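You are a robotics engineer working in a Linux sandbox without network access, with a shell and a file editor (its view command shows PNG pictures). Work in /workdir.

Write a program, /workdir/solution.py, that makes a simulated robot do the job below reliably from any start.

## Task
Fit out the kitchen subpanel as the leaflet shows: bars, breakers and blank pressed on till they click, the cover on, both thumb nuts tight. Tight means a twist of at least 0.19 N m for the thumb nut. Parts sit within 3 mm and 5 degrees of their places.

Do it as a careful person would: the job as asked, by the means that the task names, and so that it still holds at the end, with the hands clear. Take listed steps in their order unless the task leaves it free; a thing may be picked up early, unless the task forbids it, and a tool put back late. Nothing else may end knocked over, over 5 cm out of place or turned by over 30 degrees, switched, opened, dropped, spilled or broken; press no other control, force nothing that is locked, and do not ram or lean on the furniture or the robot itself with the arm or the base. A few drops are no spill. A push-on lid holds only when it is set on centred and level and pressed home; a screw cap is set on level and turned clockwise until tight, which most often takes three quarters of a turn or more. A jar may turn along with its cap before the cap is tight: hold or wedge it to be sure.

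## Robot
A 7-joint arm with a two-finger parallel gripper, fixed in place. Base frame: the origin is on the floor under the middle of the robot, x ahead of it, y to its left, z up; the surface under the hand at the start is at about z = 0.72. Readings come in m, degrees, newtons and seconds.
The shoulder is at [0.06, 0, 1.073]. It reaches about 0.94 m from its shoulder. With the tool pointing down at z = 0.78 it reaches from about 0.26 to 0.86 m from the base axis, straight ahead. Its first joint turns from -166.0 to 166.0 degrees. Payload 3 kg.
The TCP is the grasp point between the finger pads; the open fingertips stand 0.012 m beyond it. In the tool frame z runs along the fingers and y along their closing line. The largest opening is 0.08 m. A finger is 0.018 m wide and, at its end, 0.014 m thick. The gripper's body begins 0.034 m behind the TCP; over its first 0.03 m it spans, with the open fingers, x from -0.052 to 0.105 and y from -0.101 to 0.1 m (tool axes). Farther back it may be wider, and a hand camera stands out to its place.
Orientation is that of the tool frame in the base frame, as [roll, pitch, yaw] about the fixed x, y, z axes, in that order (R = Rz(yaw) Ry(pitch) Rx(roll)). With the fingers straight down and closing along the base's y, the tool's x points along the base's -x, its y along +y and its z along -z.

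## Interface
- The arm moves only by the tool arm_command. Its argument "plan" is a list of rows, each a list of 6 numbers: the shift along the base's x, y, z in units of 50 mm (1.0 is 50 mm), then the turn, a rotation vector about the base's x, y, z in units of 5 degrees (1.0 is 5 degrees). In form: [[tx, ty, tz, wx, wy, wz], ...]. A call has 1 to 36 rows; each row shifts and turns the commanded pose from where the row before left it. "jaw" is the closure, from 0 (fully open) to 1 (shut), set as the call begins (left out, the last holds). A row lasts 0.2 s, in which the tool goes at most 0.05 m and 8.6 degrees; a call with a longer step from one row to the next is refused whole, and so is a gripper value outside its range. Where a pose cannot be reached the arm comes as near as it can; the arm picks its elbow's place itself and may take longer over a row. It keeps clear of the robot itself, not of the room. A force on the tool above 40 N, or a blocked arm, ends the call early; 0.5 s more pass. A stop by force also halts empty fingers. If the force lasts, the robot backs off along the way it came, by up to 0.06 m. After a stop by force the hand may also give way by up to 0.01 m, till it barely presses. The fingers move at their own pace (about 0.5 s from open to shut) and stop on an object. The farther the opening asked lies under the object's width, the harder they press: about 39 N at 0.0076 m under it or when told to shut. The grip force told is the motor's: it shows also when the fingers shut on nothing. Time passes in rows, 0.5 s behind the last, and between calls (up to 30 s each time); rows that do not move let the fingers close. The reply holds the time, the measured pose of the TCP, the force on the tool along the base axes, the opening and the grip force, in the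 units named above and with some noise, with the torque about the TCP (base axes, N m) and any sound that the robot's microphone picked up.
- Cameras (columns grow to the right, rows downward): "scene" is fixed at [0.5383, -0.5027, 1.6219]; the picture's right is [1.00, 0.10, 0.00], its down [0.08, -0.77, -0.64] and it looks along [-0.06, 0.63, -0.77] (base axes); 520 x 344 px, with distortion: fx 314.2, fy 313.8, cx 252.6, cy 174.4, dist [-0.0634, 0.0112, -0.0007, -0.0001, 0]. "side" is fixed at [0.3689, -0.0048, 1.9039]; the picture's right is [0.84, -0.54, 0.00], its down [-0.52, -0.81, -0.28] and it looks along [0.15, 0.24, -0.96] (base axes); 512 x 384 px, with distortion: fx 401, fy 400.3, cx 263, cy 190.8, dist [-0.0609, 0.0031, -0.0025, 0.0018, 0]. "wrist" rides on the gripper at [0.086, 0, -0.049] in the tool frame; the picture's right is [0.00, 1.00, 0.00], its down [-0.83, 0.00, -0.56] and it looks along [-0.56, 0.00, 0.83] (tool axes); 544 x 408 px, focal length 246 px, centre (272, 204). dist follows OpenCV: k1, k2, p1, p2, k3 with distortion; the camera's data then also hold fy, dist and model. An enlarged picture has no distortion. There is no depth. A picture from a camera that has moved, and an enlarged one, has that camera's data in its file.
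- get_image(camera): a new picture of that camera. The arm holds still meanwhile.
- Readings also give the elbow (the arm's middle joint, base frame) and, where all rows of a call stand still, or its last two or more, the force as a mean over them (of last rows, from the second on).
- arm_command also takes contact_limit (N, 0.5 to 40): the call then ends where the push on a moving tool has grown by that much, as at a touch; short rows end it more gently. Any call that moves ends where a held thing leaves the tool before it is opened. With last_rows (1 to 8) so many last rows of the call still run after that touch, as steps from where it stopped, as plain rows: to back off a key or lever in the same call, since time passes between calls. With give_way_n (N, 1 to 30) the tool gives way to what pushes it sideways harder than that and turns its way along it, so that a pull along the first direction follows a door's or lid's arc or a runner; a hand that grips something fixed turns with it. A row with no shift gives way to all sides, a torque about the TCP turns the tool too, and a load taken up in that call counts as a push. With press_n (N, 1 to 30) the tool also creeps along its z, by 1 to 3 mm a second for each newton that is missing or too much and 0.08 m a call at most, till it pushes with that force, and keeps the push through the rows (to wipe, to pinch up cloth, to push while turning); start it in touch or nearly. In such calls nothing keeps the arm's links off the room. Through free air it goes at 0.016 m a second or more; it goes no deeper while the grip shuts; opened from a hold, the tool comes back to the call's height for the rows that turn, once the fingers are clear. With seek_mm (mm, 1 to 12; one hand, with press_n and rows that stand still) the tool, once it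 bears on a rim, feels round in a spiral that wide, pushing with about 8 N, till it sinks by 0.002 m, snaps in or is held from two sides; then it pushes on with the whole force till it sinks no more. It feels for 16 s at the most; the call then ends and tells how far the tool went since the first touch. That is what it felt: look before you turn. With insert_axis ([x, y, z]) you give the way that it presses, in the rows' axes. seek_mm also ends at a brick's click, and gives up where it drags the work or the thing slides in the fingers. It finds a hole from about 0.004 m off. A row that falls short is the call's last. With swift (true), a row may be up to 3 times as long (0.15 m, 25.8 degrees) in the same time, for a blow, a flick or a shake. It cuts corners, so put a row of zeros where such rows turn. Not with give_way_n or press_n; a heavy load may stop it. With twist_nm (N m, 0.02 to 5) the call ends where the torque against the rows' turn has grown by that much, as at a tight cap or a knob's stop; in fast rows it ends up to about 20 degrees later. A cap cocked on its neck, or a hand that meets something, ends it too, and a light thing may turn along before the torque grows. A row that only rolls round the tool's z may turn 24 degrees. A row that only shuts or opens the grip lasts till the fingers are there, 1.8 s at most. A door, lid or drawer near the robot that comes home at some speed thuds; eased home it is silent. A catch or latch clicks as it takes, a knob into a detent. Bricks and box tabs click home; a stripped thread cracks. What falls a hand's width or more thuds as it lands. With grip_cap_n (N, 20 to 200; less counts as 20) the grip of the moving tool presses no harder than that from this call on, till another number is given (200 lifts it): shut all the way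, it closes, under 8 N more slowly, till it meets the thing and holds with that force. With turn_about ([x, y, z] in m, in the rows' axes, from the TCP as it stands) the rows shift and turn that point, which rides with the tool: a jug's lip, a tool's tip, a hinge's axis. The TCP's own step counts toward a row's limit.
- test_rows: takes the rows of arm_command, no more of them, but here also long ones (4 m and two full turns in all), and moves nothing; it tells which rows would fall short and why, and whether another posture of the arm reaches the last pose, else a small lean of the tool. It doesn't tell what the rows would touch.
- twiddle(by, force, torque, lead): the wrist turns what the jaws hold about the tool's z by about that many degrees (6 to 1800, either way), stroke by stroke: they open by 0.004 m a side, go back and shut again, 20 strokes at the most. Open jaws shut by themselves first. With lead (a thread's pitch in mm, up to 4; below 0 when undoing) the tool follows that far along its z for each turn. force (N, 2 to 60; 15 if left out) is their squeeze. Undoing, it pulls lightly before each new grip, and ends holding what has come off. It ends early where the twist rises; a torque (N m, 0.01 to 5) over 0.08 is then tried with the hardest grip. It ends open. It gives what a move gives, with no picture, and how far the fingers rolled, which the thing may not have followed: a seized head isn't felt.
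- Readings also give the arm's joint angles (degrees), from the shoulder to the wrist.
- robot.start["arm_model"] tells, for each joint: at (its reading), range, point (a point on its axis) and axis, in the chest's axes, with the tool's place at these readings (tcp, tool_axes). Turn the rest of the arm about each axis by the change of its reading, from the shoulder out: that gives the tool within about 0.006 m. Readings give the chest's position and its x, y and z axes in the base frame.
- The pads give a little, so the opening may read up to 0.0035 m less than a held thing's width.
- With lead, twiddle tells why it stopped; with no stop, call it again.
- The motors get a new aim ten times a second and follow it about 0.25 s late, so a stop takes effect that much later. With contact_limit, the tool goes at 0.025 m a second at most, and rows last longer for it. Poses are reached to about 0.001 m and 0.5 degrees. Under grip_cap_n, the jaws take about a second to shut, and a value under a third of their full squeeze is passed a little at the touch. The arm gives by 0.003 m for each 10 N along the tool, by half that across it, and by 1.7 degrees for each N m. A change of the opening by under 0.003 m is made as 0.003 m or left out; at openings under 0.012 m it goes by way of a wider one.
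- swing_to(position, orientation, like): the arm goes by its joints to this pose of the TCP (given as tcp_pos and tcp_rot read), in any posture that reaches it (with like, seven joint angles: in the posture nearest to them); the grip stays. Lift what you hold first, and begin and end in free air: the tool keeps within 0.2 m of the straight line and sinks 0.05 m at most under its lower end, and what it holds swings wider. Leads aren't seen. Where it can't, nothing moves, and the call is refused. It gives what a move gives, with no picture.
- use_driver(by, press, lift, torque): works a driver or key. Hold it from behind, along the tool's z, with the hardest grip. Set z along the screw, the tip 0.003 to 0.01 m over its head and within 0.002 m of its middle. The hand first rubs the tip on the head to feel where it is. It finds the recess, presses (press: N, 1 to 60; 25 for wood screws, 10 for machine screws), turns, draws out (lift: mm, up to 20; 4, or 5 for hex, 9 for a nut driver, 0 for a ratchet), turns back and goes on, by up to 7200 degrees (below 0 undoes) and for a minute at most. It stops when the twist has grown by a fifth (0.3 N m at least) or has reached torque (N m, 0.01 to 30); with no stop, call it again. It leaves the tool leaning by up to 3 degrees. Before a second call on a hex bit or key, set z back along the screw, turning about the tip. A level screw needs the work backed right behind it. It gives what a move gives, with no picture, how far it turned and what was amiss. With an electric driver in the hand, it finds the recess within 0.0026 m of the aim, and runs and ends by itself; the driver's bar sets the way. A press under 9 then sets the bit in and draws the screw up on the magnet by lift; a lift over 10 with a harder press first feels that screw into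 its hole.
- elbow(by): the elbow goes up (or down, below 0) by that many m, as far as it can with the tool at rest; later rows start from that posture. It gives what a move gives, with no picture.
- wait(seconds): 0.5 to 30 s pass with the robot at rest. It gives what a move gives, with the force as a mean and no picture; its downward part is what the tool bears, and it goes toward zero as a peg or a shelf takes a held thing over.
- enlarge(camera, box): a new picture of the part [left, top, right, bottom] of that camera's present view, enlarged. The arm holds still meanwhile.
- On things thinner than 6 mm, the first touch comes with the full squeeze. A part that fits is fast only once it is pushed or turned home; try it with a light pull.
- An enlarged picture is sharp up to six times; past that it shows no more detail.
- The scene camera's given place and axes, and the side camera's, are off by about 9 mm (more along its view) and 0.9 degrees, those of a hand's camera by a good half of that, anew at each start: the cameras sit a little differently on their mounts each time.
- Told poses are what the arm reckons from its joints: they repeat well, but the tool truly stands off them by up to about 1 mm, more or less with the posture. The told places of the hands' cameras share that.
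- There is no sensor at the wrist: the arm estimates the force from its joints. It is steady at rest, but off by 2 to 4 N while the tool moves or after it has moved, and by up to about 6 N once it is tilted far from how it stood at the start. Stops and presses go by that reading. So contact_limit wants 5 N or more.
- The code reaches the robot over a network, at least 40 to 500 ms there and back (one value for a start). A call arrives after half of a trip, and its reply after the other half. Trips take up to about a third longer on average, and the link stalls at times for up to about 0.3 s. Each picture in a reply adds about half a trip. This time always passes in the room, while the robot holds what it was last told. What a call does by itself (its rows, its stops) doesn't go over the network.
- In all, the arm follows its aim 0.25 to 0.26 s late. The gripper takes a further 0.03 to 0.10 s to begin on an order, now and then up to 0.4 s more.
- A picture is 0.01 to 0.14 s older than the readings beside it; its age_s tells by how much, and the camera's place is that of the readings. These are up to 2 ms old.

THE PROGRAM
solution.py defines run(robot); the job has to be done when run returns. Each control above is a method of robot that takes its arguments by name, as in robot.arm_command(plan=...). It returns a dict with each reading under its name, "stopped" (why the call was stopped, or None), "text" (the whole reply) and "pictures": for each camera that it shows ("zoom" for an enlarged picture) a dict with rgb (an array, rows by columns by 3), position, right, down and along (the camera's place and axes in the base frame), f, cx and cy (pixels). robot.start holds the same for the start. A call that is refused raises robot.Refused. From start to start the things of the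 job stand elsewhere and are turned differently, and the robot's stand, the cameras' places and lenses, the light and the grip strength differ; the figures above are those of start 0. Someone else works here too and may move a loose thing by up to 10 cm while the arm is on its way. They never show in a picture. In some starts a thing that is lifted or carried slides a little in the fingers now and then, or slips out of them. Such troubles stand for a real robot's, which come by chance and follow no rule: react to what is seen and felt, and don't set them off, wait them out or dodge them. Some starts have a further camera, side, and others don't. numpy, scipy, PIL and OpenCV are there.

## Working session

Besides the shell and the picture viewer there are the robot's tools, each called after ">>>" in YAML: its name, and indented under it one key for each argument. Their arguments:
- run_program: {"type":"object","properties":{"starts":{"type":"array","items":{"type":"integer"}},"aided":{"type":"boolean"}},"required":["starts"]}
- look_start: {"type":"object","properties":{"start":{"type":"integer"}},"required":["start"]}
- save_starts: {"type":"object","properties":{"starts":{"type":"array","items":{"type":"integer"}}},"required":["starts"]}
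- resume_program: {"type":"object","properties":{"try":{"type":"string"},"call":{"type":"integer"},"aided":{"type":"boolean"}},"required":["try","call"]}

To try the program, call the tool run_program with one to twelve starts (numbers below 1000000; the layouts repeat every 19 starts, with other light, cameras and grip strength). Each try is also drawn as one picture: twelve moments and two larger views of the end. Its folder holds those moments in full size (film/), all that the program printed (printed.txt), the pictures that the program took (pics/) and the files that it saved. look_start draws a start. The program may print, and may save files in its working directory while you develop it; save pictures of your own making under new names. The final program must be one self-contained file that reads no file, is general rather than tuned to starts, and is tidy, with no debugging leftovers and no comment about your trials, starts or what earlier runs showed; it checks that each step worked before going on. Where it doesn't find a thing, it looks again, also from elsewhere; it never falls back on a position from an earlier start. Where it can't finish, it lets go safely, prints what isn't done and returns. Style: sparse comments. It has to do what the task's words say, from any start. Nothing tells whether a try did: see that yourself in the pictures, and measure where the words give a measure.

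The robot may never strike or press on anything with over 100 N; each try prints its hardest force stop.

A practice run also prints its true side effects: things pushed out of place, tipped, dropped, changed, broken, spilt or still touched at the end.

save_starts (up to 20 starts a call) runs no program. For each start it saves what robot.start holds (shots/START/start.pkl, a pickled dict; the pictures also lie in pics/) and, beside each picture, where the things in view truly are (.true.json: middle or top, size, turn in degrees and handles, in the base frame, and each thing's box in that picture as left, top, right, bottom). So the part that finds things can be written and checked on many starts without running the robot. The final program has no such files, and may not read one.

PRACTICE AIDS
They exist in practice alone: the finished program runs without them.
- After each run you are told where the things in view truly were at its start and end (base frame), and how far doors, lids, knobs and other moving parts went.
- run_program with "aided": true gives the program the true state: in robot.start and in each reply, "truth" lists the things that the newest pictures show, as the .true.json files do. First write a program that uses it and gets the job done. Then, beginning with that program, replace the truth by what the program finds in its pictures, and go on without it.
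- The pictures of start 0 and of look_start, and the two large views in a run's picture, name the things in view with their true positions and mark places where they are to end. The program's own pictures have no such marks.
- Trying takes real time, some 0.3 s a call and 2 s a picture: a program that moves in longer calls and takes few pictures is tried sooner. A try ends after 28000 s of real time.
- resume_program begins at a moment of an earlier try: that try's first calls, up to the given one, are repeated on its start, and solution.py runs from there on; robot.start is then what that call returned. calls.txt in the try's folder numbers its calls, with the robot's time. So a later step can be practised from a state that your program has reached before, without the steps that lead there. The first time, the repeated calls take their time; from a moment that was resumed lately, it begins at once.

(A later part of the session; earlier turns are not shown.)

```bash
cd /workdir && cat src/e_arm.py src/f_world.py src/g_look.py
```

```text
# ---------------------------------------------------------------- the arm

OPEN, SHUT = 0.08, 0.0


class Trouble(Exception):
    """A step that did not work out."""


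class NoWay(Trouble):
    """A move that was not begun."""


class Linkage:
    """The arm's joints. Postures are sought with the elbow on top."""

    def __init__(self, reading):
        model = reading['arm_model']
        chest = frame(np.array(reading['chest axes']).T, reading['chest position'])
        self.at, self.points = np.array(model['at']), apply(chest, model['point'])
        self.axes = unit(np.array(model['axis']) @ chest[:3, :3].T)
        self.tool = chest @ frame(Rotation.from_matrix(np.array(model['tool_axes']).T).as_matrix(), model['tcp'])
        self.shoulder = self.points[0]
        self.limits = np.array(model['range']) + [1.5, -1.5]
        self.easy = self.limits + np.array([[7], [7], [110], [2], [60], [2.5], [4]]) * [1, -1]
        self.easy[3, 0] = 36

    def forward(self, q):
        """Tool poses, joint places and joint axes for rows of joint angles."""
        q = np.atleast_2d(q)
        T, points, axes = np.tile(np.eye(4), (len(q), 1, 1)), [], []
        for point, axis, angle in zip(self.points, self.axes, np.radians(q - self.at).T):
            points.append(T[:, :3, :3] @ point + T[:, :3, 3])
            axes.append(T[:, :3, :3] @ axis)
            K = np.cross(np.eye(3), axis)
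            step = np.tile(np.eye(4), (len(q), 1, 1))
            step[:, :3, :3] += np.sin(angle)[:, None, None] * K + (1 - np.cos(angle))[:, None, None] * (K @ K)
            step[:, :3, 3] = point - step[:, :3, :3] @ point
            T = T @ step
        return T @ self.tool, np.stack(points, 1), np.stack(axes, 1)

    def solve(self, poses, start=None):
        """Joint angles for tool poses, and which they reach: well within the joints' ranges, or else from start on."""
        poses = np.reshape(poses, (-1, 4, 4))
        q = np.tile([0.0, 20, 0, 110, 0, 55, 0] if start is None else start, (len(poses), 1))
        limits = self.easy if start is None else self.limits
        if start is None:
            q[:, 0] = heading((poses[:, :3, 3] - 0.2 * poses[:, :3, 2] - self.shoulder).T)
            q[:, 6] = wrap(q[:, 0] - heading(poses[:, :3, 1].T) + 135) - 45
        for _ in range(25):
            tool, points, axes = self.forward(q)
            turn = Rotation.from_matrix(poses[:, :3, :3] @ tool[:, :3, :3].transpose(0, 2, 1)).as_rotvec()
            error = np.c_[poses[:, :3, 3] - tool[:, :3, 3], 0.3 * turn]
            J = np.concatenate([np.cross(axes, tool[:, None, :3, 3] - points), 0.3 * axes], 2)
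            J[:, 2] *= 0.5
            step = J @ np.linalg.solve(J.transpose(0, 2, 1) @ J + 2e-4 * np.eye(6), error[..., None])
            step[:, 2] *= 0.5
            q = (q + np.degrees(step[..., 0]).clip(-12, 12)).clip(*limits.T)
        return q, np.linalg.norm(error, axis=1) < 0.5 * MM

    def strain(self, postures):
        """How far (degrees) postures come within 20 degrees of the ends of the joints' ranges."""
        return (20 - np.minimum(postures - self.limits[:, 0], self.limits[:, 1] - postures)).clip(0).sum(-1)

    def bearing(self, point):
        return heading(point - self.shoulder)


class Arm:
    """The robot's controls, in terms of tool poses."""

    def __init__(self, robot):
        self.robot, self.linkage, self.mount = robot, Linkage(robot.start), np.eye(4)
        self.snaps = self.pops = 0
        self.note(robot.start)
        self.aim = self.tool
        picture = robot.start['pictures']['wrist']
        self.camera = inv(self.tool) @ View(picture, self.tool, self.gap, self.mount).told
        self.frame_size = np.array(picture['rgb'].shape[1::-1])
        self.focal = picture['f']

    def note(self, reply):
        self.reply = reply
        self.tool = frame(Rotation.from_euler('xyz', reply['tcp_rot'], degrees=True).as_matrix(), reply['tcp_pos'])
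        self.q, self.gap = np.array(reply['joint angles']), reply['finger_gap']
        self.force = np.array(reply.get('mean force', reply['wrist_force']))
        heard = ''.join(line for line in reply['text'].splitlines() if line.startswith('heard'))
        self.snaps, self.pops = self.snaps + heard.count('snap'), self.pops + heard.count('pop')
        if reply['stopped']:
            self.aim = self.tool
        return reply['stopped']

    def follow(self, poses, stride=0.035, turn=7.0, rest=0, gap=None, **options):
        """Sets the jaws to gap and goes through the poses in straight lines. Gives the reason if it is stopped."""
        rows = []
        if gap is not None:
            rows, options['jaw'] = [[0.0] * 6] * 3, float(np.clip(1 - gap / OPEN, 0, 1))
        for T in poses:
            move = T[:3, 3] - self.aim[:3, 3]
            swing = Rotation.from_matrix(T[:3, :3] @ self.aim[:3, :3].T).as_rotvec(degrees=True)
            count = int(max(np.linalg.norm(move) / stride, np.linalg.norm(swing) / turn)) + 1
            rows += [np.r_[move / 0.05 / count, swing / 5 / count].tolist()] * count
            self.aim = T
        rows += [[0.0] * 6] * rest
        for i in range(0, len(rows), 36):
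            if self.note(self.robot.arm_command(plan=rows[i:i + 36], **options)):
                break
        return self.reply['stopped']

    def swing(self, goal, posture):
        """Goes to a pose with all joints turning evenly, in stages."""
        stages = int((abs(posture - self.q) / [45, 45, 45, 60, 90, 90, 170]).max()) + 1
        path = np.linspace(self.q, posture, stages + 1)[1:]
        for q, T in zip(path, list(self.linkage.forward(path)[0][:-1]) + [goal]):
            angles = Rotation.from_matrix(T[:3, :3]).as_euler('xyz', degrees=True)
            try:
                reply = self.robot.swing_to(position=T[:3, 3].tolist(), orientation=angles.tolist(), like=q.tolist())
                self.aim = T
                self.note(reply)
            except self.robot.Refused:
                self.follow(self.linkage.forward(np.linspace(self.q, q, 12)[1:])[0])
            if self.reply['stopped']:
                break
        return self.reply['stopped']

    def hold_still(self, rows=3, **options):
        return self.note(self.robot.arm_command(plan=[[0.0] * 6] * rows, **options))

    def press(self, force, **options):
        """Pushes straight down. The arm gives under the push, so its aim then lies below it."""
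        if not self.hold_still(6, press_n=force, insert_axis=[0, 0, -1], **options):
            self.aim = raised(self.tool, -max(0.0, self.force[2]) * 0.3 * MM)

    def jaws(self, gap):
        self.follow([], gap=gap)

    def gaze(self, target, distance, yaw, tilt=0.0, roll=0.0):
        """The tool pose from which the camera looks at target."""
        T = spin(EZ, yaw) @ spin(EY, tilt) @ spin(EX, roll) @ DOWN
        return shift(*(target - apply(T @ self.camera, [0, 0, distance]))) @ T

    def view(self, around=None):
        """A picture; enlarged to just hold the points around, if these are given."""
        zoom = 1.0
        if around is not None:
            local = apply(inv(self.tool @ self.camera @ self.mount), around)
            uv = (self.focal * local[:, :2] / local[:, 2:].clip(0.01) + self.frame_size / 2).clip(0, self.frame_size)
            zoom = min(4.0, (self.frame_size / (np.ptp(uv, axis=0) + 1)).min())
        if zoom < 1.2:
            picture = self.robot.get_image(camera='wrist')['pictures']['wrist']
        else:
            half = self.frame_size / zoom / 2
            middle = ((uv.min(0) + uv.max(0)) / 2).clip(half, self.frame_size - half)
            corners = np.r_[middle - half, middle + half].round().astype(int).tolist()
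            picture = self.robot.enlarge(camera='wrist', box=corners)['pictures']['zoom']
        view = View(picture, self.tool, self.gap, self.mount)
        view.tool = self.tool = view.told @ inv(self.camera)
        return view


# ---------------------------------------------------------------- what stands on the bench

CLEAR = 22 * MM


class Thing:
    def __init__(self, kind, pose):
        self.kind, self.pose = kind, pose
        self.fitted = self.confirmed = False

    @property
    def centre(self):
        return apply(self.pose, self.kind.shape.centre)

    @property
    def rest(self):
        return int(np.argmax([R[2, :3] @ self.pose[2, :3] for R in self.kind.rests]))


class Obstacles:
    """Tells how much room the hand, a held part and the arm have."""

    def __init__(self, bodies, panel):
        self.points = np.vstack([apply(T, shape.cloud) for shape, T in bodies])
        self.tree, self.to_bench = cKDTree(self.points), inv(panel)

    def room(self, shape, T, most):
        near = self.points[self.tree.query_ball_point(apply(T, shape.centre), shape.radius + most)]
        return shape.distance(apply(inv(T), near), most)

    def overhead(self, shape, T):
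        """Height over the bench, or distance from the wall if that is less."""
        corners = apply(self.to_bench @ T, shape.corners)
        return min(corners[:, 2].min(), BENCH[1, 1] - corners[:, 1].max())

    def hand_room(self, tool, gap, most):
        """The fingers may come close to the bench."""
        rooms = [self.room(shape, T, most) for shape, T in fingers(tool, gap) + [(PALM, tool)]]
        low = min(self.overhead(shape, T) for shape, T in fingers(tool, gap))
        return min(rooms + [self.overhead(PALM, tool), most if low > MM else low - MM])

    def arm_room(self, joints):
        """For the joint places of one posture."""
        balls = np.vstack([np.linspace(joints[3], joints[4], 7), (joints[4] + joints[6]) / 2])
        local = apply(self.to_bench, balls)
        nearest = self.tree.query(balls, distance_upper_bound=0.2)[0]
        return np.min([nearest, local[:, 2], BENCH[1, 1] - local[:, 1]]) - 0.075


class Mover:
    """Knows where things are and takes the arm between them."""

    def __init__(self, robot):
        self.arm = Arm(robot)
        self.linkage = self.arm.linkage
        self.panel, self.things = None, []
        self.held, self.in_hand, self.width = None, None, 0.0
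        self.wood, self.missed_at, self.phantoms = None, [], []
        self.let_downs = collections.Counter()

    @property
    def ground(self):
        return self.panel[2, 3]

    def bodies(self, *without):
        rest = [t for t in self.things if t is not self.held and t not in without]
        return [(PANEL.bulk, self.panel)] + [(t.kind.bulk, t.pose) for t in rest]

    def obstacles(self, *without):
        return Obstacles(self.bodies(*without) + [(STAND, UPRIGHT)], self.panel)

    def leeway(self, obstacles, tool, joints, most):
        """How much room the hand, what it holds and the arm have, up to most."""
        rooms = [obstacles.hand_room(tool, self.arm.gap, most), obstacles.arm_room(joints)]
        if self.held:
            shape, T = self.held.kind.bulk, tool @ self.in_hand
            rooms += [obstacles.room(shape, T, most), obstacles.overhead(shape, T)]
        return min(rooms)

    def is_free(self, obstacles, first, last, margin):
        """Whether the joints can turn evenly from one posture to another."""
        path = np.linspace(first, last, int(abs(last - first).max() / 3) + 2)
        tools, joints, _ = self.linkage.forward(path)
        return all(self.leeway(obstacles, T, j, margin) >= margin for T, j in zip(tools, joints))

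    def ladder(self, obstacles, T, start=None):
        """The poses above T that the hand can rise to in a straight line, as (pose, posture, room)."""
        out, best = unit((T[:3, 3] - self.linkage.shoulder) * [1, 1, 0]), []
        lifts = np.arange(0, max(self.ground + 0.3 - T[2, 3], 0.05), 0.025)
        for slope in (0, 0.25, -0.25, 0.5, -0.5):
            poses = [shift(*(lift * (EZ + slope * out))) @ T for lift in lifts]
            postures, reached = self.linkage.solve(poses, start)
            reached[0] |= start is not None
            rungs = []
            for pose, posture, joints, fine in zip(poses, postures, self.linkage.forward(postures)[1], reached):
                room = self.leeway(obstacles, pose, joints, CLEAR)
                if not fine or (rungs and room < min(rungs[0][2] - 2 * MM, CLEAR / 2)):
                    break
                rungs.append((pose, posture, room))
            best = max(best, rungs, key=lambda way: len(way) - 1.5 * (way is rungs and slope != 0))
            if len(best) >= min(len(lifts), 6):
                break
        return best

    def overhead(self, posture):
        """A posture high over the bench, turned like the given one."""
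        tool = self.linkage.forward(posture)[0][0]
        return np.array([self.linkage.bearing(tool[:3, 3]), -12, 0, 126, 0, 66, posture[6]])

    def detours(self, first, last):
        """Lists of postures by which to go over the things between two postures."""
        over = [self.overhead(first), self.overhead(last)]
        yield from ([np.mean(over + [first, last], 0)], [np.mean(over, 0)], over)
        for shoulder, elbow in ((-10, -12), (-4, -20), (-14, 0)):
            lift = np.array([0, shoulder, 0, elbow, 0, 0, 0])
            yield from ([first + lift, np.mean(over, 0)], [np.mean(over, 0), last + lift], [first + lift, *over, last + lift])

    def route(self, goal):
        """Where to rise to, the postures to pass through, and where to come down from."""
        obstacles = self.obstacles()
        ladders = self.ladder(obstacles, self.arm.aim, self.arm.q), self.ladder(obstacles, goal)
        if not all(ladders):
            raise NoWay('the place is out of reach')
        for margin in (CLEAR, CLEAR / 2, CLEAR / 5):
            ups, downs = ([rung for rung in rungs if rung[2] >= margin] for rungs in ladders)
            if not (ups and downs):
                continue
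            heights = self.ground + np.array([0, 0.1, 0.13, 0.16, 0.19, 0.23, 0.28])
            pairs = [[min(rungs, key=lambda rung: abs(rung[0][2, 3] - z)) for rungs in (ups, downs)] for z in heights]
            tried = []
            for up, down in pairs:
                if (id(up), id(down)) not in tried and self.is_free(obstacles, up[1], down[1], margin):
                    return up[0], [down[1]], down[0]
                tried.append((id(up), id(down)))
            for up, down in (pairs[3], pairs[-1]):
                for via in self.detours(up[1], down[1]):
                    path = [up[1]] + via + [down[1]]
                    if all(self.is_free(obstacles, a, b, margin) for a, b in zip(path, path[1:])):
                        return up[0], path[1:], down[0]
        raise NoWay('there is no free way')

    def travel(self, goal):
        """Up, across and down to goal, no higher than is needed."""
        arm = self.arm
        start, postures, end = self.route(goal)
        stopped = apart(start, arm.aim)[0] > MM and arm.follow([start])
        for posture, T in zip(postures, list(self.linkage.forward(postures)[0][:-1]) + [end]):
            stopped = stopped or arm.swing(T, posture)
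        stopped = stopped or (apart(end, goal)[0] > 0.1 * MM and arm.follow([goal]))
        if stopped or apart(arm.tool, goal)[0] > 5 * MM:
            raise Trouble(f'the arm did not arrive ({stopped})')


# ---------------------------------------------------------------- looking

WIDE_SURVEY = 0.36, np.arange(-0.5, 0.52, 0.25), (-0.07, 0.18)
CLOSE_SURVEY = 0.25, np.arange(-0.5, 0.52, 0.16), (-0.15, 0.02, 0.18, 0.34)


class Looker(Mover):
    """Finds the panel and the parts."""

    def view(self, around=None):
        view = self.arm.view(around)
        view.maps = tone_maps(view.rgb, self.wood)
        return view

    def sweep(self, height, tilt):
        """Pictures of all that lies before the robot, taken from well above it."""
        arm, views = self.arm, []
        bearings = [-75, -45, -15, 15, 45, 75, 100]
        for bearing in bearings[::-1] if self.linkage.bearing(arm.tool[:3, 3]) > 12 else bearings:
            T = spin(EZ, bearing) @ spin(EY, tilt) @ DOWN
            eye = self.linkage.shoulder + apply(spin(EZ, bearing), [0.42, 0, height])
            T[:3, 3] = eye - apply(T, arm.camera[:3, 3])
            arm.swing(T, self.linkage.solve(T)[0][0])
            views.append(arm.view())
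        self.wood = bench_colour(np.vstack([v.rgb[::3, ::3].reshape(-1, 3) for v in views]), 60)
        for view in views:
            view.maps = tone_maps(view.rgb, self.wood)
        return views

    def panel_views(self):
        """Close views of the panel from several sides."""
        middle, front = apply(self.panel, [0, 0, 0.03]), heading(self.panel[:3, 1])
        ways = [(-120, 0, 0), (-85, 25, 0), (-45, -8, 12), (0, 32, 0), (0, -12, 0), (45, 5, -15), (85, 25, 0), (125, 0, 0)]
        poses = [self.arm.gaze(middle, 0.25, front + yaw, tilt, roll) for yaw, tilt, roll in ways]
        views = []
        for T, reached in zip(poses, self.linkage.solve(poses)[1]):
            if reached:
                with contextlib.suppress(NoWay):
                    self.travel(T)
                    views.append(self.view(apply(self.panel, PANEL.shape.corners)))
        return views

    def measure_panel(self, views):
        """The row of slots repeats, so the fit is begun at several places along it."""
        guesses = [fit(views, PANEL.shape, self.panel @ shift(x=d * MM), slack(20, 5, 0.5, 5), (10, 6, 4, 3))[0]
                   for d in (0, -18, 18, -36, 36, -56, 56)]
        guesses.sort(key=lambda T: -likeness(views, PANEL, T, (), ground=T[2, 3])[0])
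        told = [v.told for v in views]
        for guess in guesses:
            level = shift(*guess[:2, 3], self.ground) @ spin(EZ, heading(guess[:, 0]))
            T, agreement = calibrate(views, PANEL.shape, level)
            if agreement > 0.68:
                self.panel = T
                return True
            self.arm.mount[:] = np.eye(4)
            for view, U in zip(views, told):
                view.told = U
        return False

    def find_panel(self):
        """Finds the panel and, by it, where the camera truly sits. Gives the views taken."""
        level = 0.72
        for height, tilt in ((0.15, 12), (0.10, 24), (0.20, 2)):
            far = self.sweep(height, tilt)
            for _, self.panel in seek(far, PANEL, [], level, 2):
                if apply(inv(self.panel), self.linkage.shoulder)[1] > 0:
                    self.panel = self.panel @ shift(y=0.04) @ spin(EZ, 180)
                self.things = [Thing(LEAFLET, find_leaflet(far, self.panel))]
                near = self.panel_views()
                if len(near) > 3 and self.measure_panel(near):
                    self.measure_wood(far)
                    self.things = [Thing(LEAFLET, find_leaflet(far, self.panel))]
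                    return far
        self.panel = None
        raise Trouble('the panel is not to be found')

    def measure_wood(self, views):
        spots = [(x, y, 0) for x in np.arange(-0.6, 0.6, 0.02) for y in np.arange(-0.18, 0.2, 0.02) if abs(x) > 0.2]
        pixels = []
        for view in views:
            uv = view.project(apply(self.panel, spots))
            column, row = uv[view.inside(uv, 2)].astype(int).T
            pixels.append(view.rgb[row, column])
        self.wood = bench_colour(np.vstack(pixels), 25)
        for view in views:
            view.maps = tone_maps(view.rgb, self.wood)

    def vantage(self, target, distance, thing=None, unlike=()):
        """A pose from which the camera sees target freely, from above if it can, or else from another side."""
        arm, obstacles, others = self.arm, self.obstacles(), self.bodies(thing)
        ways = list(itertools.product((1, 1.25, 1.6), range(0, 360, 30), (34, 22, 10, -2, -14)))
        poses = [arm.gaze(target, distance * k, yaw, tilt) for k, yaw, tilt in ways]
        postures, reached = self.linkage.solve(poses)
        costs = np.array([60 * k - 0.7 * tilt for k, _, tilt in ways]) + 0.07 * abs(postures - arm.q).sum(1)
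        costs += self.linkage.strain(postures)
        eyes = np.array([apply(T, arm.camera[:3, 3]) for T in poses])
        for view in unlike:
            costs += 60 * (unit(eyes - target) @ unit(view.pose[:3, 3] - target) > 0.9)
        joints = self.linkage.forward(postures)[1]
        marks = target[None] if thing is None else apply(thing.pose, thing.kind.shape.spots[::5])
        best, least = None, np.inf
        for i in np.argsort(costs):
            if reached[i] and costs[i] < least and self.leeway(obstacles, poses[i], joints[i], 0.03) >= 0.03:
                hidden = np.any([shape.hides(apply(inv(T), marks), apply(inv(T), eyes[i])) for shape, T in others], 0)
                if costs[i] + 80 * hidden.mean() < least:
                    best, least = poses[i], costs[i] + 80 * hidden.mean()
        if best is None:
            raise NoWay('there is no place to look from')
        return best

    def survey(self, distance, xs, ys):
        views = []
        for i, x in enumerate(xs):
            for y in ys[::-1] if i % 2 else ys:
                with contextlib.suppress(NoWay):
                    self.travel(self.vantage(apply(self.panel, [x, y, 0.01]), distance))
                    views.append(self.view())
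        return views

    def on_bench(self, place):
        spot = apply(inv(self.panel), place)[:2]
        return (spot > BENCH[0] - 0.04).all() and (spot < BENCH[1] - [-0.03, 0.05]).all()

    def squared(self, kind, T):
        """A nut is taken as square to the panel, so that it can be gripped along the walls."""
        return T @ spin(EZ, heading((inv(T) @ self.panel)[:, 0])) if kind is NUT else T

    def lacking(self):
        return [kind for kind, count in STOCK.items() if sum(t.kind is kind for t in self.things) < count]

    def on_cover(self, place):
        return any((abs(apply(inv(t.pose), place)) < COVER.shape.hi + 0.008)[:2].all() for t in self.things if t.kind is COVER)

    def take_stock(self, views, least, anywhere=False):
        """Adds the parts that are still lacking, as far as the views show them. The cover misleads and comes last."""
        for kind in self.lacking():
            wanted = STOCK[kind] - sum(t.kind is kind for t in self.things)
            false = np.reshape([place for sort, place in self.phantoms if sort is kind], (-1, 3))

            def allowed(place):
                return (self.on_bench(place) and (anywhere or not self.on_cover(place))
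                        and (np.linalg.norm(false - place, axis=1) > 0.6 * kind.shape.radius).all())

            for _, T in seek(views, kind, self.bodies(), self.ground, wanted, allowed):
                near = showing(views, apply(T, kind.shape.centre), self.bodies(), 4) or views
                score, T = polish(near, kind, T, self.bodies(), self.ground)
                if score > least:
                    self.things.append(Thing(kind, self.squared(kind, T)))

    def share_shown(self, view, thing):
        """How much of a thing the view should show."""
        spots = apply(thing.pose, thing.kind.shape.spots)
        return (view.inside(view.project(spots), 5) & ~view.blocked(spots, self.bodies(thing))).mean()

    def recheck(self, view, *known):
        """Forgets the loose things that are not where the view should show them, and looks for them in it."""
        gone = []
        for thing in self.things:
            if (thing.kind in STOCK and not thing.fitted and thing is not self.held and thing not in known
                    and self.share_shown(view, thing) > (0.5 if thing.kind is COVER else 0.85)):
                score, T = settle([view], thing.kind, thing.pose, self.bodies(thing), self.ground, (3, 1.5, 1))
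                if score < 0.42:
                    gone.append(thing)
                elif score > 0.7 and np.linalg.norm(thing.centre - view.pose[:3, 3]) < 0.3:
                    thing.pose = T
        for thing in gone:
            self.forget(thing)
        if gone:
            self.take_stock([view], 0.6)

    def forget(self, thing):
        self.things.remove(thing)
        self.missed_at.append(thing.centre)

    def search(self, kind):
        """Looks for what is lacking: where it was last seen, and for a part of this kind all over the bench."""
        while self.lacking() and self.missed_at:
            place, views = self.missed_at.pop(), []
            for distance in (0.3, 0.25):
                with contextlib.suppress(NoWay):
                    if self.lacking():
                        self.travel(self.vantage(place * [1, 1, 0] + (self.ground + 0.01) * EZ, distance, unlike=views))
                        views.append(self.view())
                        self.recheck(views[-1])
                        self.take_stock(views, 0.58, anywhere=len(views) > 1 and kind is not NEUTRAL_BAR)
        self.missed_at = []
        if not self.loose(kind):
            self.take_stock(self.survey(*WIDE_SURVEY), 0.6)
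        if not self.loose(kind):
            views = self.survey(*CLOSE_SURVEY)
            for anywhere in (False, True):
                self.take_stock(views, 0.52, anywhere)
        if not self.loose(kind):
            self.phantoms = []
            raise Trouble(f'the {kind.name} is not to be found')

    def loose(self, kind):
        return [t for t in self.things if t.kind is kind and not t.fitted]

    def inspect(self, thing):
        """A close look at a thing and its neighbours. Tells whether it is there; if not, it is forgotten."""
        kind, close = thing.kind, []
        for least in (0.72, 0.62, 0.56):
            self.travel(self.vantage(thing.centre, 0.3 if kind is COVER else 0.2, thing, close))
            wide = self.view()
            self.recheck(wide, thing)
            others = self.bodies(thing)
            score, T = polish([wide], kind, thing.pose, others, self.ground)
            if score < 0.7:
                for _, U in seek([wide], kind, others, self.ground, 1, lambda p: np.linalg.norm(p - thing.centre) < 0.3):
                    score, T = max((score, T), polish([wide], kind, U, others, self.ground), key=lambda f: f[0])
            if score > 0.5 and np.linalg.norm(apply(T, kind.shape.centre) - thing.centre) > 0.03:
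                thing.pose, close = T, []
                continue
            around = apply(T, kind.shape.centre) + box(1, 1, 0.4).corners / MM * (kind.shape.radius + 0.012)
            close.append(wide if kind is COVER else self.view(around))
            score, T = polish(close, kind, T, others, self.ground)
            if score > 0.55:
                thing.pose = self.squared(kind, T)
            if score > least:
                thing.confirmed = True
                return True
        self.forget(thing)
        self.phantoms.append((kind, thing.centre))
        return False
```

```bash
cd /workdir && cat src/h_grips.py src/i_hand.py
```

```text
# ---------------------------------------------------------------- ways to hold the parts

class Grip:
    """The tool's pose in a part's frame, the part's width between the pads, and how little the grip is liked."""

    def __init__(self, pose, width, cost, final):
        self.pose, self.width, self.cost, self.final = pose, width * MM, cost, final
        self.gap = min(OPEN, self.width + 13 * MM)

    def suits(self, rest):
        """Whether the hand keeps off the bench when the part rests like this."""
        tool = rest @ self.pose
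        low = [apply(T, shape.corners)[:, 2].min() for shape, T in fingers(tool, self.gap) + [(PALM, tool)]]
        return abs(tool[2, 1]) < 0.2 and tool[2, 2] < -0.15 and min(low[:2]) > 1.4 * MM and low[2] > 4 * MM


def pinch(point, closing, back, width, cost=0.0, final=False):
    """The hand at point (mm) with its wrist toward back, both ways round."""
    return [Grip(frame(np.c_[np.cross(back, y), y, -back], np.array(point) * MM), width, cost, final)
            for y in (closing, -closing)]


def leaning(up, toward, degrees):
    return up * np.cos(np.radians(degrees)) + toward * np.sin(np.radians(degrees))


def fingertip(degrees):
    """How far (mm) a leaning finger reaches below the TCP."""
    return 12 * np.cos(np.radians(degrees)) + 9.5 * abs(np.sin(np.radians(degrees)))


def breaker_grips(kind):
    half, grips = kind.shape.hi[0] / MM, []
    grips += pinch((0, 0, 59.2), EY, EZ, 44, final=True)
    for s in (1, -1):
        for a in (22, 36, 46, 54, 62, 70, 77, 90):
            for x, cost in ((half - 7, 0), (half + 1, 12))[:1 + (a > 60)]:
                grips += pinch((s * x, 0, 47 + fingertip(a)), EY, leaning(EZ, s * EX, a), 44, cost + abs(a - 60) / 6)
        for a, (y, top), (depth, cost) in itertools.product((0, -18, 18, -35, 35), ((14, 60), (33, 45.4), (-33, 45.4)),
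                                                            ((19, 5), (11, 14))):
            y = y if top == 60 else np.sign(y) * (23.5 + fingertip(90 - abs(a)) * (a * y > 0) + (9.5 + abs(a) / 5) * (a * y <= 0))
            grips += pinch((s * (half - depth + fingertip(a)), y, top / 2), EZ, leaning(s * EX, EY, a), top, cost + abs(a) / 4)
    for a in (0, -20, 20, -38, 38):
        grips += pinch((0, 0, 55), EX, leaning(EZ, EY, a), 2 * half, 5 + abs(a) / 4)
    return grips


def bar_grips():
    grips = []
    for x, a in itertools.product((0, -22, 22, -42, 42), (0, -20, 20, -36, 36)):
        cost = abs(x) / 4 + abs(a) / 4
        grips += pinch((x, 0, 12 + fingertip(a)), EY, leaning(EZ, EX, a), 11.6, cost, x == a == 0)
        for grip in pinch((x, fingertip(a) - 5, 10.5), EZ, leaning(EY, EX, a), 21.5, cost):
            grip.pose = shift(z=10.5 * MM) @ spin(EX, -9.6) @ shift(z=-10.5 * MM) @ grip.pose
            grips.append(grip)
    return grips


def nut_grips():
    grips = []
    for yaw, (a, low) in itertools.product(range(0, 180, 15), ((0, 7), (0, 10), (-22, 4), (22, 4), (-38, 2), (38, 2))):
        side, closing = apply(spin(EZ, yaw), [EX, EY])
        back = leaning(EZ, side, a)
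        point = side * 3 * back.dot(side) + EZ * (low + fingertip(a))
        grips += pinch(point, closing, back, 26, low + abs(a) / 4 + (yaw % 45 > 0), a == 0)
    return grips


def blank_grips():
    grips = []
    for a, (low, cost) in itertools.product((0, -20, 20, -36, 36), ((9, 0), (15, 8))):
        grips += pinch((a / 7, 0, low + fingertip(a)), EY, leaning(EZ, EX, a), 33.4, cost + abs(a) / 4, a == 0)
        grips += pinch((0, 0, low + fingertip(a)), EX, leaning(EZ, EY, a), 9.8, cost + abs(a) / 4)
    return grips


def cover_grips():
    return [grip for x, y, a in itertools.product((0, -16, 16), (-50, 50), (0, -15, 15, -30, 30))
            for grip in pinch((x, y, 27), EY, leaning(EZ, EX, a), 10, abs(x) / 2 + abs(a) / 4, True)]


def roll_path(along, flip):
    """Tool poses, in the frame of a lying bar, by which one pad's edge rolls it onto its base."""
    rest, edge, gap = GROUND_BAR.rests[1], 4.5, ROLL_GAP
    hinge = shift(along, apply(rest, [0, -7.75 * MM, 9 * MM])[1] + 9 * MM)
    a = np.radians(np.arange(0, 51, 5))
    arc = [(-2.6 - edge, 16.0), (-1.3 - edge, 15.8)]
    arc += list(zip(15.5 * np.sin(a) - edge * np.cos(a), 15.5 * np.cos(a) + edge * np.sin(a)))
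    arc += [(11.5, 13.5), (14, 14.5), (17, 16)]
    hand = spin(EX, 8) @ shift(0, -gap / 2, 12 * MM) @ spin(EZ, flip) @ DOWN
    return [inv(rest) @ hinge @ shift(0, y * MM, (z - 2.3) * MM) @ hand for y, z in arc]


ROLL_GAP = 23 * MM
ROLLS = []
for offset, turn in itertools.product((0, -18, 18, -32, 32), (0, 180)):
    ROLLS.append(Grip(roll_path(offset * MM, turn)[7], 23, abs(offset) / 2, False))
    ROLLS[-1].path = roll_path(offset * MM, turn)


@functools.cache
def grips_at(kind, rest):
    """The grips that can be taken on a part in one of its rests."""
    makers = {NUT: nut_grips, BLANK: blank_grips, COVER: cover_grips, GROUND_BAR: bar_grips, NEUTRAL_BAR: bar_grips}
    if not hasattr(kind, 'grips'):
        kind.grips = makers[kind]() if kind in makers else breaker_grips(kind)
    return sorted((grip for grip in kind.grips if grip.suits(kind.rests[rest])), key=lambda grip: grip.cost)


@functools.cache
def awkward_grips_at(kind, rest):
    """Askew and shallow grips that do for getting a part out of a tight place."""
    shape, grips = kind.bulk, []
    pad = np.array([(x, 0, z) for x in np.linspace(-7.5, 7.5, 6) for z in np.linspace(-6.5, 10.5, 7)]) * MM
    for grip in grips_at(kind, rest):
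        if (kind.rests[rest] @ grip.pose)[2, 2] > -0.9 or (kind is NUT and grip.cost > 7):
            continue
        for x, up, pitch, roll in itertools.product((0, -6, 6), (0, 3, 6), (0, -5, 5, -9, 9, -14, 14), (0, -9, 9)):
            pose = grip.pose @ shift(x * MM, 0, -up * MM) @ spin(EY, pitch) @ spin(EX, roll)
            overlap = min((shape.depth(apply(pose, pad + [0, 0, s * grip.width * np.sin(np.radians(roll)) / 2])) < 0).sum()
                          for s in (1, -1))
            other = Grip(pose, grip.width / MM, 40 - overlap + abs(roll) + abs(pitch) / 3 + abs(x), False)
            if overlap >= 9 and other.suits(kind.rests[rest]) and all(
                    body.distance(apply(inv(T), shape.cloud), MM) >= MM for body, T in fingers(pose, grip.width + 7 * MM)):
                grips.append(other)
    return sorted(grips, key=lambda grip: grip.cost)


# ---------------------------------------------------------------- picking up and setting down

LIFT = 55 * MM


class Handler(Looker):
    """Takes parts, stands them up and sets them down."""

    def usable(self, pose, grips, obstacles, count=6, margin=3 * MM):
        """Some grips that the hand can take on a part at pose, best first."""
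        tools = [pose @ grip.pose for grip in grips]
        if not tools:
            return []
        postures, reached = self.linkage.solve(tools + [raised(T, LIFT) for T in tools])
        joints, found = self.linkage.forward(postures)[1], []
        costs = [grip.cost + 12 * self.let_downs[grip] for grip in grips] + 1.5 * self.linkage.strain(postures[:len(grips)])
        for i in sorted(np.flatnonzero(reached.reshape(2, -1).all(0)), key=lambda i: costs[i]):
            room = self.room_for(obstacles, tools[i], grips[i].gap, joints[i], margin)
            if room >= margin:
                found.append((costs[i] - 1.5 * room / MM, i))
                if len(found) >= count:
                    break
        return [grips[i] for _, i in sorted(found)]

    @staticmethod
    def room_for(obstacles, tool, gap, joints, least):
        room = min(12 * MM, obstacles.arm_room(joints))
        for height in (0, LIFT / 2, LIFT):
            if room >= least:
                room = min(room, obstacles.hand_room(raised(tool, height), gap, 12 * MM))
        return room

    def at_seat(self, kind, grips, seats):
        """The grips with which a part can be brought to one of its seats, each with that seat."""
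        pairs = list(itertools.product(grips, seats))
        tools = [seat @ grip.pose for grip, seat in pairs]
        postures, reached = self.linkage.solve(tools + [raised(T, 0.1) for T in tools])
        strain = abs(postures[:len(pairs), 6] - self.linkage.easy[6].mean())
        return {pairs[i][0]: pairs[i][1] for i in np.argsort(-strain) if reached.reshape(2, -1).all(0)[i]}

    def onward(self, kind, rest, seats):
        """The grips that bring a part in this rest a step nearer to its seat."""
        if rest == 0:
            return list(self.at_seat(kind, [grip for grip in grips_at(kind, 0) if grip.final], seats))
        if kind in BARS:
            return ROLLS
        return [grip for grip in grips_at(kind, rest) if grip in grips_at(kind, 0)]

    def free_spot(self, thing, grip, rest, then=None, shun=None):
        """A pose on the bench at which the part can be set down, and taken again by one of the grips then."""
        kind, obstacles = thing.kind, self.obstacles(thing)
        shape = kind.bulk
        grid = apply(self.panel, [(x, y, 0) for x in np.arange(-0.6, 0.61, 0.025) for y in np.arange(-0.18, 0.45, 0.025)])
        space = cKDTree(obstacles.points[:, :2]).query(grid[:, :2])[0]
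        reach = np.linalg.norm((grid - self.linkage.shoulder)[:, :2], axis=1)
        costs = 3 * (shape.radius + 0.07 - space).clip(0) + 0.5 * abs(reach - 0.58) + 0.3 * np.linalg.norm(grid - thing.centre, axis=1)
        keep = (space > (shape.hi - shape.lo)[:2].min() / 2 + 0.012) & (reach > 0.33) & (reach < 0.78)
        if shun is not None:
            keep &= np.linalg.norm(grid - shun, axis=1) > 0.16 + shape.radius
        places = []
        for i in np.argsort(costs):
            if keep[i] and len(places) < 60 and all(np.linalg.norm(grid[i] - p) > 0.04 for p in places):
                places.append(grid[i])
        for group in (places[:4], places[4:20], places[20:]):
            poses = [shift(*p) @ spin(EZ, yaw) @ centred(kind, rest) for p in group for yaw in range(0, 360, 20)]
            poses = [T for T in poses if self.is_on_bench(shape, T) and obstacles.room(shape, T, 0.014) >= 0.014]
            if not poses:
                continue
            postures, reached = self.linkage.solve([T @ grip.pose for T in poses])
            joints = self.linkage.forward(postures)[1]
            strain = (abs(postures - self.linkage.easy.mean(1)) / np.ptp(self.linkage.easy, axis=1))[:, 3:].max(1)
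            for i in np.argsort(strain):
                if (reached[i] and self.room_for(obstacles, poses[i] @ grip.pose, grip.gap, joints[i], 8 * MM) >= 8 * MM
                        and self.usable(poses[i], [grip], obstacles, 1)
                        and (then is None or self.usable(poses[i], then, obstacles, 1, 9 * MM))):
                    return poses[i]
        return None

    def is_on_bench(self, shape, T):
        corners = apply(inv(self.panel) @ T, shape.corners)[:, :2]
        return (corners > BENCH[0] + 0.02).all() and (corners < BENCH[1] - 0.02).all()

    def way_to_move(self, thing, grips, rest, **wishes):
        for grip in self.usable(thing.pose, grips, self.obstacles(thing))[:4]:
            spot = self.free_spot(thing, grip, rest, **wishes)
            if spot is not None:
                return thing, grip, spot
        return None

    def next_move(self, thing, seats):
        """What to do next for a part, as (part, grip, where to set it down or None); None if nothing can be done."""
        kind, rest = thing.kind, thing.rest
        onward = self.onward(kind, rest, seats)
        if rest == 0 or kind in BARS:
            grips = self.usable(thing.pose, onward, self.obstacles(thing), margin=(4 if rest else 3) * MM)
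            move = (thing, grips[0], None) if grips else None
        else:
            move = self.way_to_move(thing, onward, 0, then=self.onward(kind, 0, seats))
        return move or self.way_to_move(thing, grips_at(kind, rest), rest, then=onward)

    def awkward_move(self, thing, seats):
        kind, rest = thing.kind, thing.rest
        return self.way_to_move(thing, awkward_grips_at(kind, rest), rest, then=self.onward(kind, rest, seats))

    def way_to_clear(self, thing, _):
        """A move that takes a neighbour out of the way."""
        loose = [t for t in self.things if t.kind in STOCK and not t.fitted and t is not thing]
        loose.sort(key=lambda t: np.linalg.norm(t.centre - thing.centre) - t.kind.shape.radius)

        def free_without(others):
            return self.usable(thing.pose, grips_at(thing.kind, thing.rest), self.obstacles(thing, *others), 1)

        for count in range(1, 6):
            if free_without(loose[:count]):
                for other in loose[:count]:
                    if not free_without([t for t in loose[:count] if t is not other]):
                        move = (self.way_to_move(other, grips_at(other.kind, other.rest), other.rest, shun=thing.centre)
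                                or self.way_to_move(other, awkward_grips_at(other.kind, other.rest), other.rest, shun=thing.centre))
                        if move:
                            return move
        return None

    def hover(self, thing, grip):
        """Goes over a part and, unless it is hidden from there, makes sure that it has not moved."""
        self.let_downs[grip] += 1
        self.arm.jaws(grip.gap)
        self.travel(raised(thing.pose @ grip.pose, LIFT))
        view = self.view()
        if self.share_shown(view, thing) > (0.2 if thing.kind is COVER else 0.45):
            score, T = settle([view], thing.kind, thing.pose, self.bodies(thing), self.ground, (3, 1.5, 1, 0.6))
            if score < 0.55 or apart(T, thing.pose)[0] > 5 * MM:
                raise Trouble(f'the {thing.kind.name} is not where it was')
            thing.pose = T
        self.recheck(view, thing)
        if not self.usable(thing.pose, [grip], self.obstacles(thing), margin=MM):
            raise Trouble(f'something is in the way of the {thing.kind.name}')

    def descend(self, goal):
        arm = self.arm
        arm.follow([raised(goal, LIFT - 5 * MM)])
        if arm.follow([goal], contact_limit=9):
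            arm.follow([raised(goal, LIFT)])
            raise Trouble('the hand met something')

    def take(self, thing, grip):
        arm = self.arm
        self.hover(thing, grip)
        goal = thing.pose @ grip.pose
        self.descend(goal)
        arm.jaws(SHUT)
        if abs(arm.gap + 1.5 * MM - grip.width) > 3.5 * MM:
            self.let_go(grip.gap)
            raise Trouble(f'the {thing.kind.name} was not gripped')
        self.held, self.in_hand, self.width = thing, inv(grip.pose), arm.gap
        self.grip, self.taken_rest = grip, thing.rest
        self.let_downs.clear()
        arm.follow([raised(goal, 8 * MM), raised(goal, LIFT)], stride=0.02)
        self.check_hold()

    def check_hold(self):
        if self.arm.gap < self.width - 3 * MM:
            raise Trouble(f'the {self.held.kind.name} slipped out')

    def look_at_hand(self, *also):
        """Measures how the part sits in the fingers. Gives the view."""
        arm, kind, shape = self.arm, self.held.kind, self.held.kind.shape
        self.check_hold()
        view = self.view(np.vstack([apply(arm.tool @ self.in_hand, shape.corners * 1.1), *also]))
        loose = np.r_[np.array([5, 0.5, 5]) * MM, np.radians([1.5, 10, 15 if kind is NUT else 1.5])]
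        best, enough = (None, 0), 0.92 if kind is NUT else 0.72
        for x, z, a in itertools.product((0, -6, 6), (0, 6), (0, -12, 12)):
            guess = arm.tool @ shift(x * MM, 0, z * MM) @ spin(EY, a) @ self.in_hand
            found = fit_part([view], kind, guess, loose, (3, 2, 1, 0.6), self.bodies(), arm.tool[:3, :3])
            best = max(best, found, key=lambda f: f[1])
            if best[1] > enough:
                break
        if best[1] > 0.4:
            self.in_hand = inv(arm.tool) @ best[0]
        self.agreement = best[1]
        return view

    def let_go(self, gap, lift=LIFT):
        arm = self.arm
        if self.held:
            self.held.pose, self.held = arm.tool @ self.in_hand, None
        arm.jaws(gap)
        arm.follow([raised(arm.aim, z * MM) for z in (4, 8, 12, 20)] + [raised(arm.aim, lift)], stride=0.02)

    def set_down(self, spot):
        arm, thing = self.arm, self.held
        self.travel(raised(spot @ inv(self.in_hand), 0.04))
        if thing.kind not in BARS:
            self.recheck(self.look_at_hand())
        goal = spot @ inv(self.in_hand)
        arm.follow([raised(goal, 0.03)])
        arm.follow([raised(goal, 4 * MM)], contact_limit=7) or arm.follow([raised(goal, -1.2 * MM)], stride=0.0015, contact_limit=6)
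        self.check_hold()
        if arm.tool[2, 3] > goal[2, 3] + 9 * MM:
            arm.follow([raised(arm.aim, LIFT)])
            raise Trouble('the spot is not free')
        self.let_go(self.grip.gap)
        thing.pose = spot

    def roll(self, thing, grip):
        """Rolls a lying bar onto its base: one pad's edge presses on the base's side, the other pad backs it up."""
        arm = self.arm
        self.hover(thing, grip)
        arm.jaws(ROLL_GAP)
        path = [thing.pose @ T for T in grip.path]
        self.descend(raised(path[0], 6 * MM))
        arm.follow(path[:1], stride=0.002, rest=1)
        arm.follow(path[1:], rest=1)
        arm.jaws(ROLL_GAP + 10 * MM)
        arm.follow([raised(arm.aim, LIFT)], stride=0.015)
        thing.pose = thing.pose @ inv(thing.kind.rests[1]) @ shift(y=4 * MM)
```

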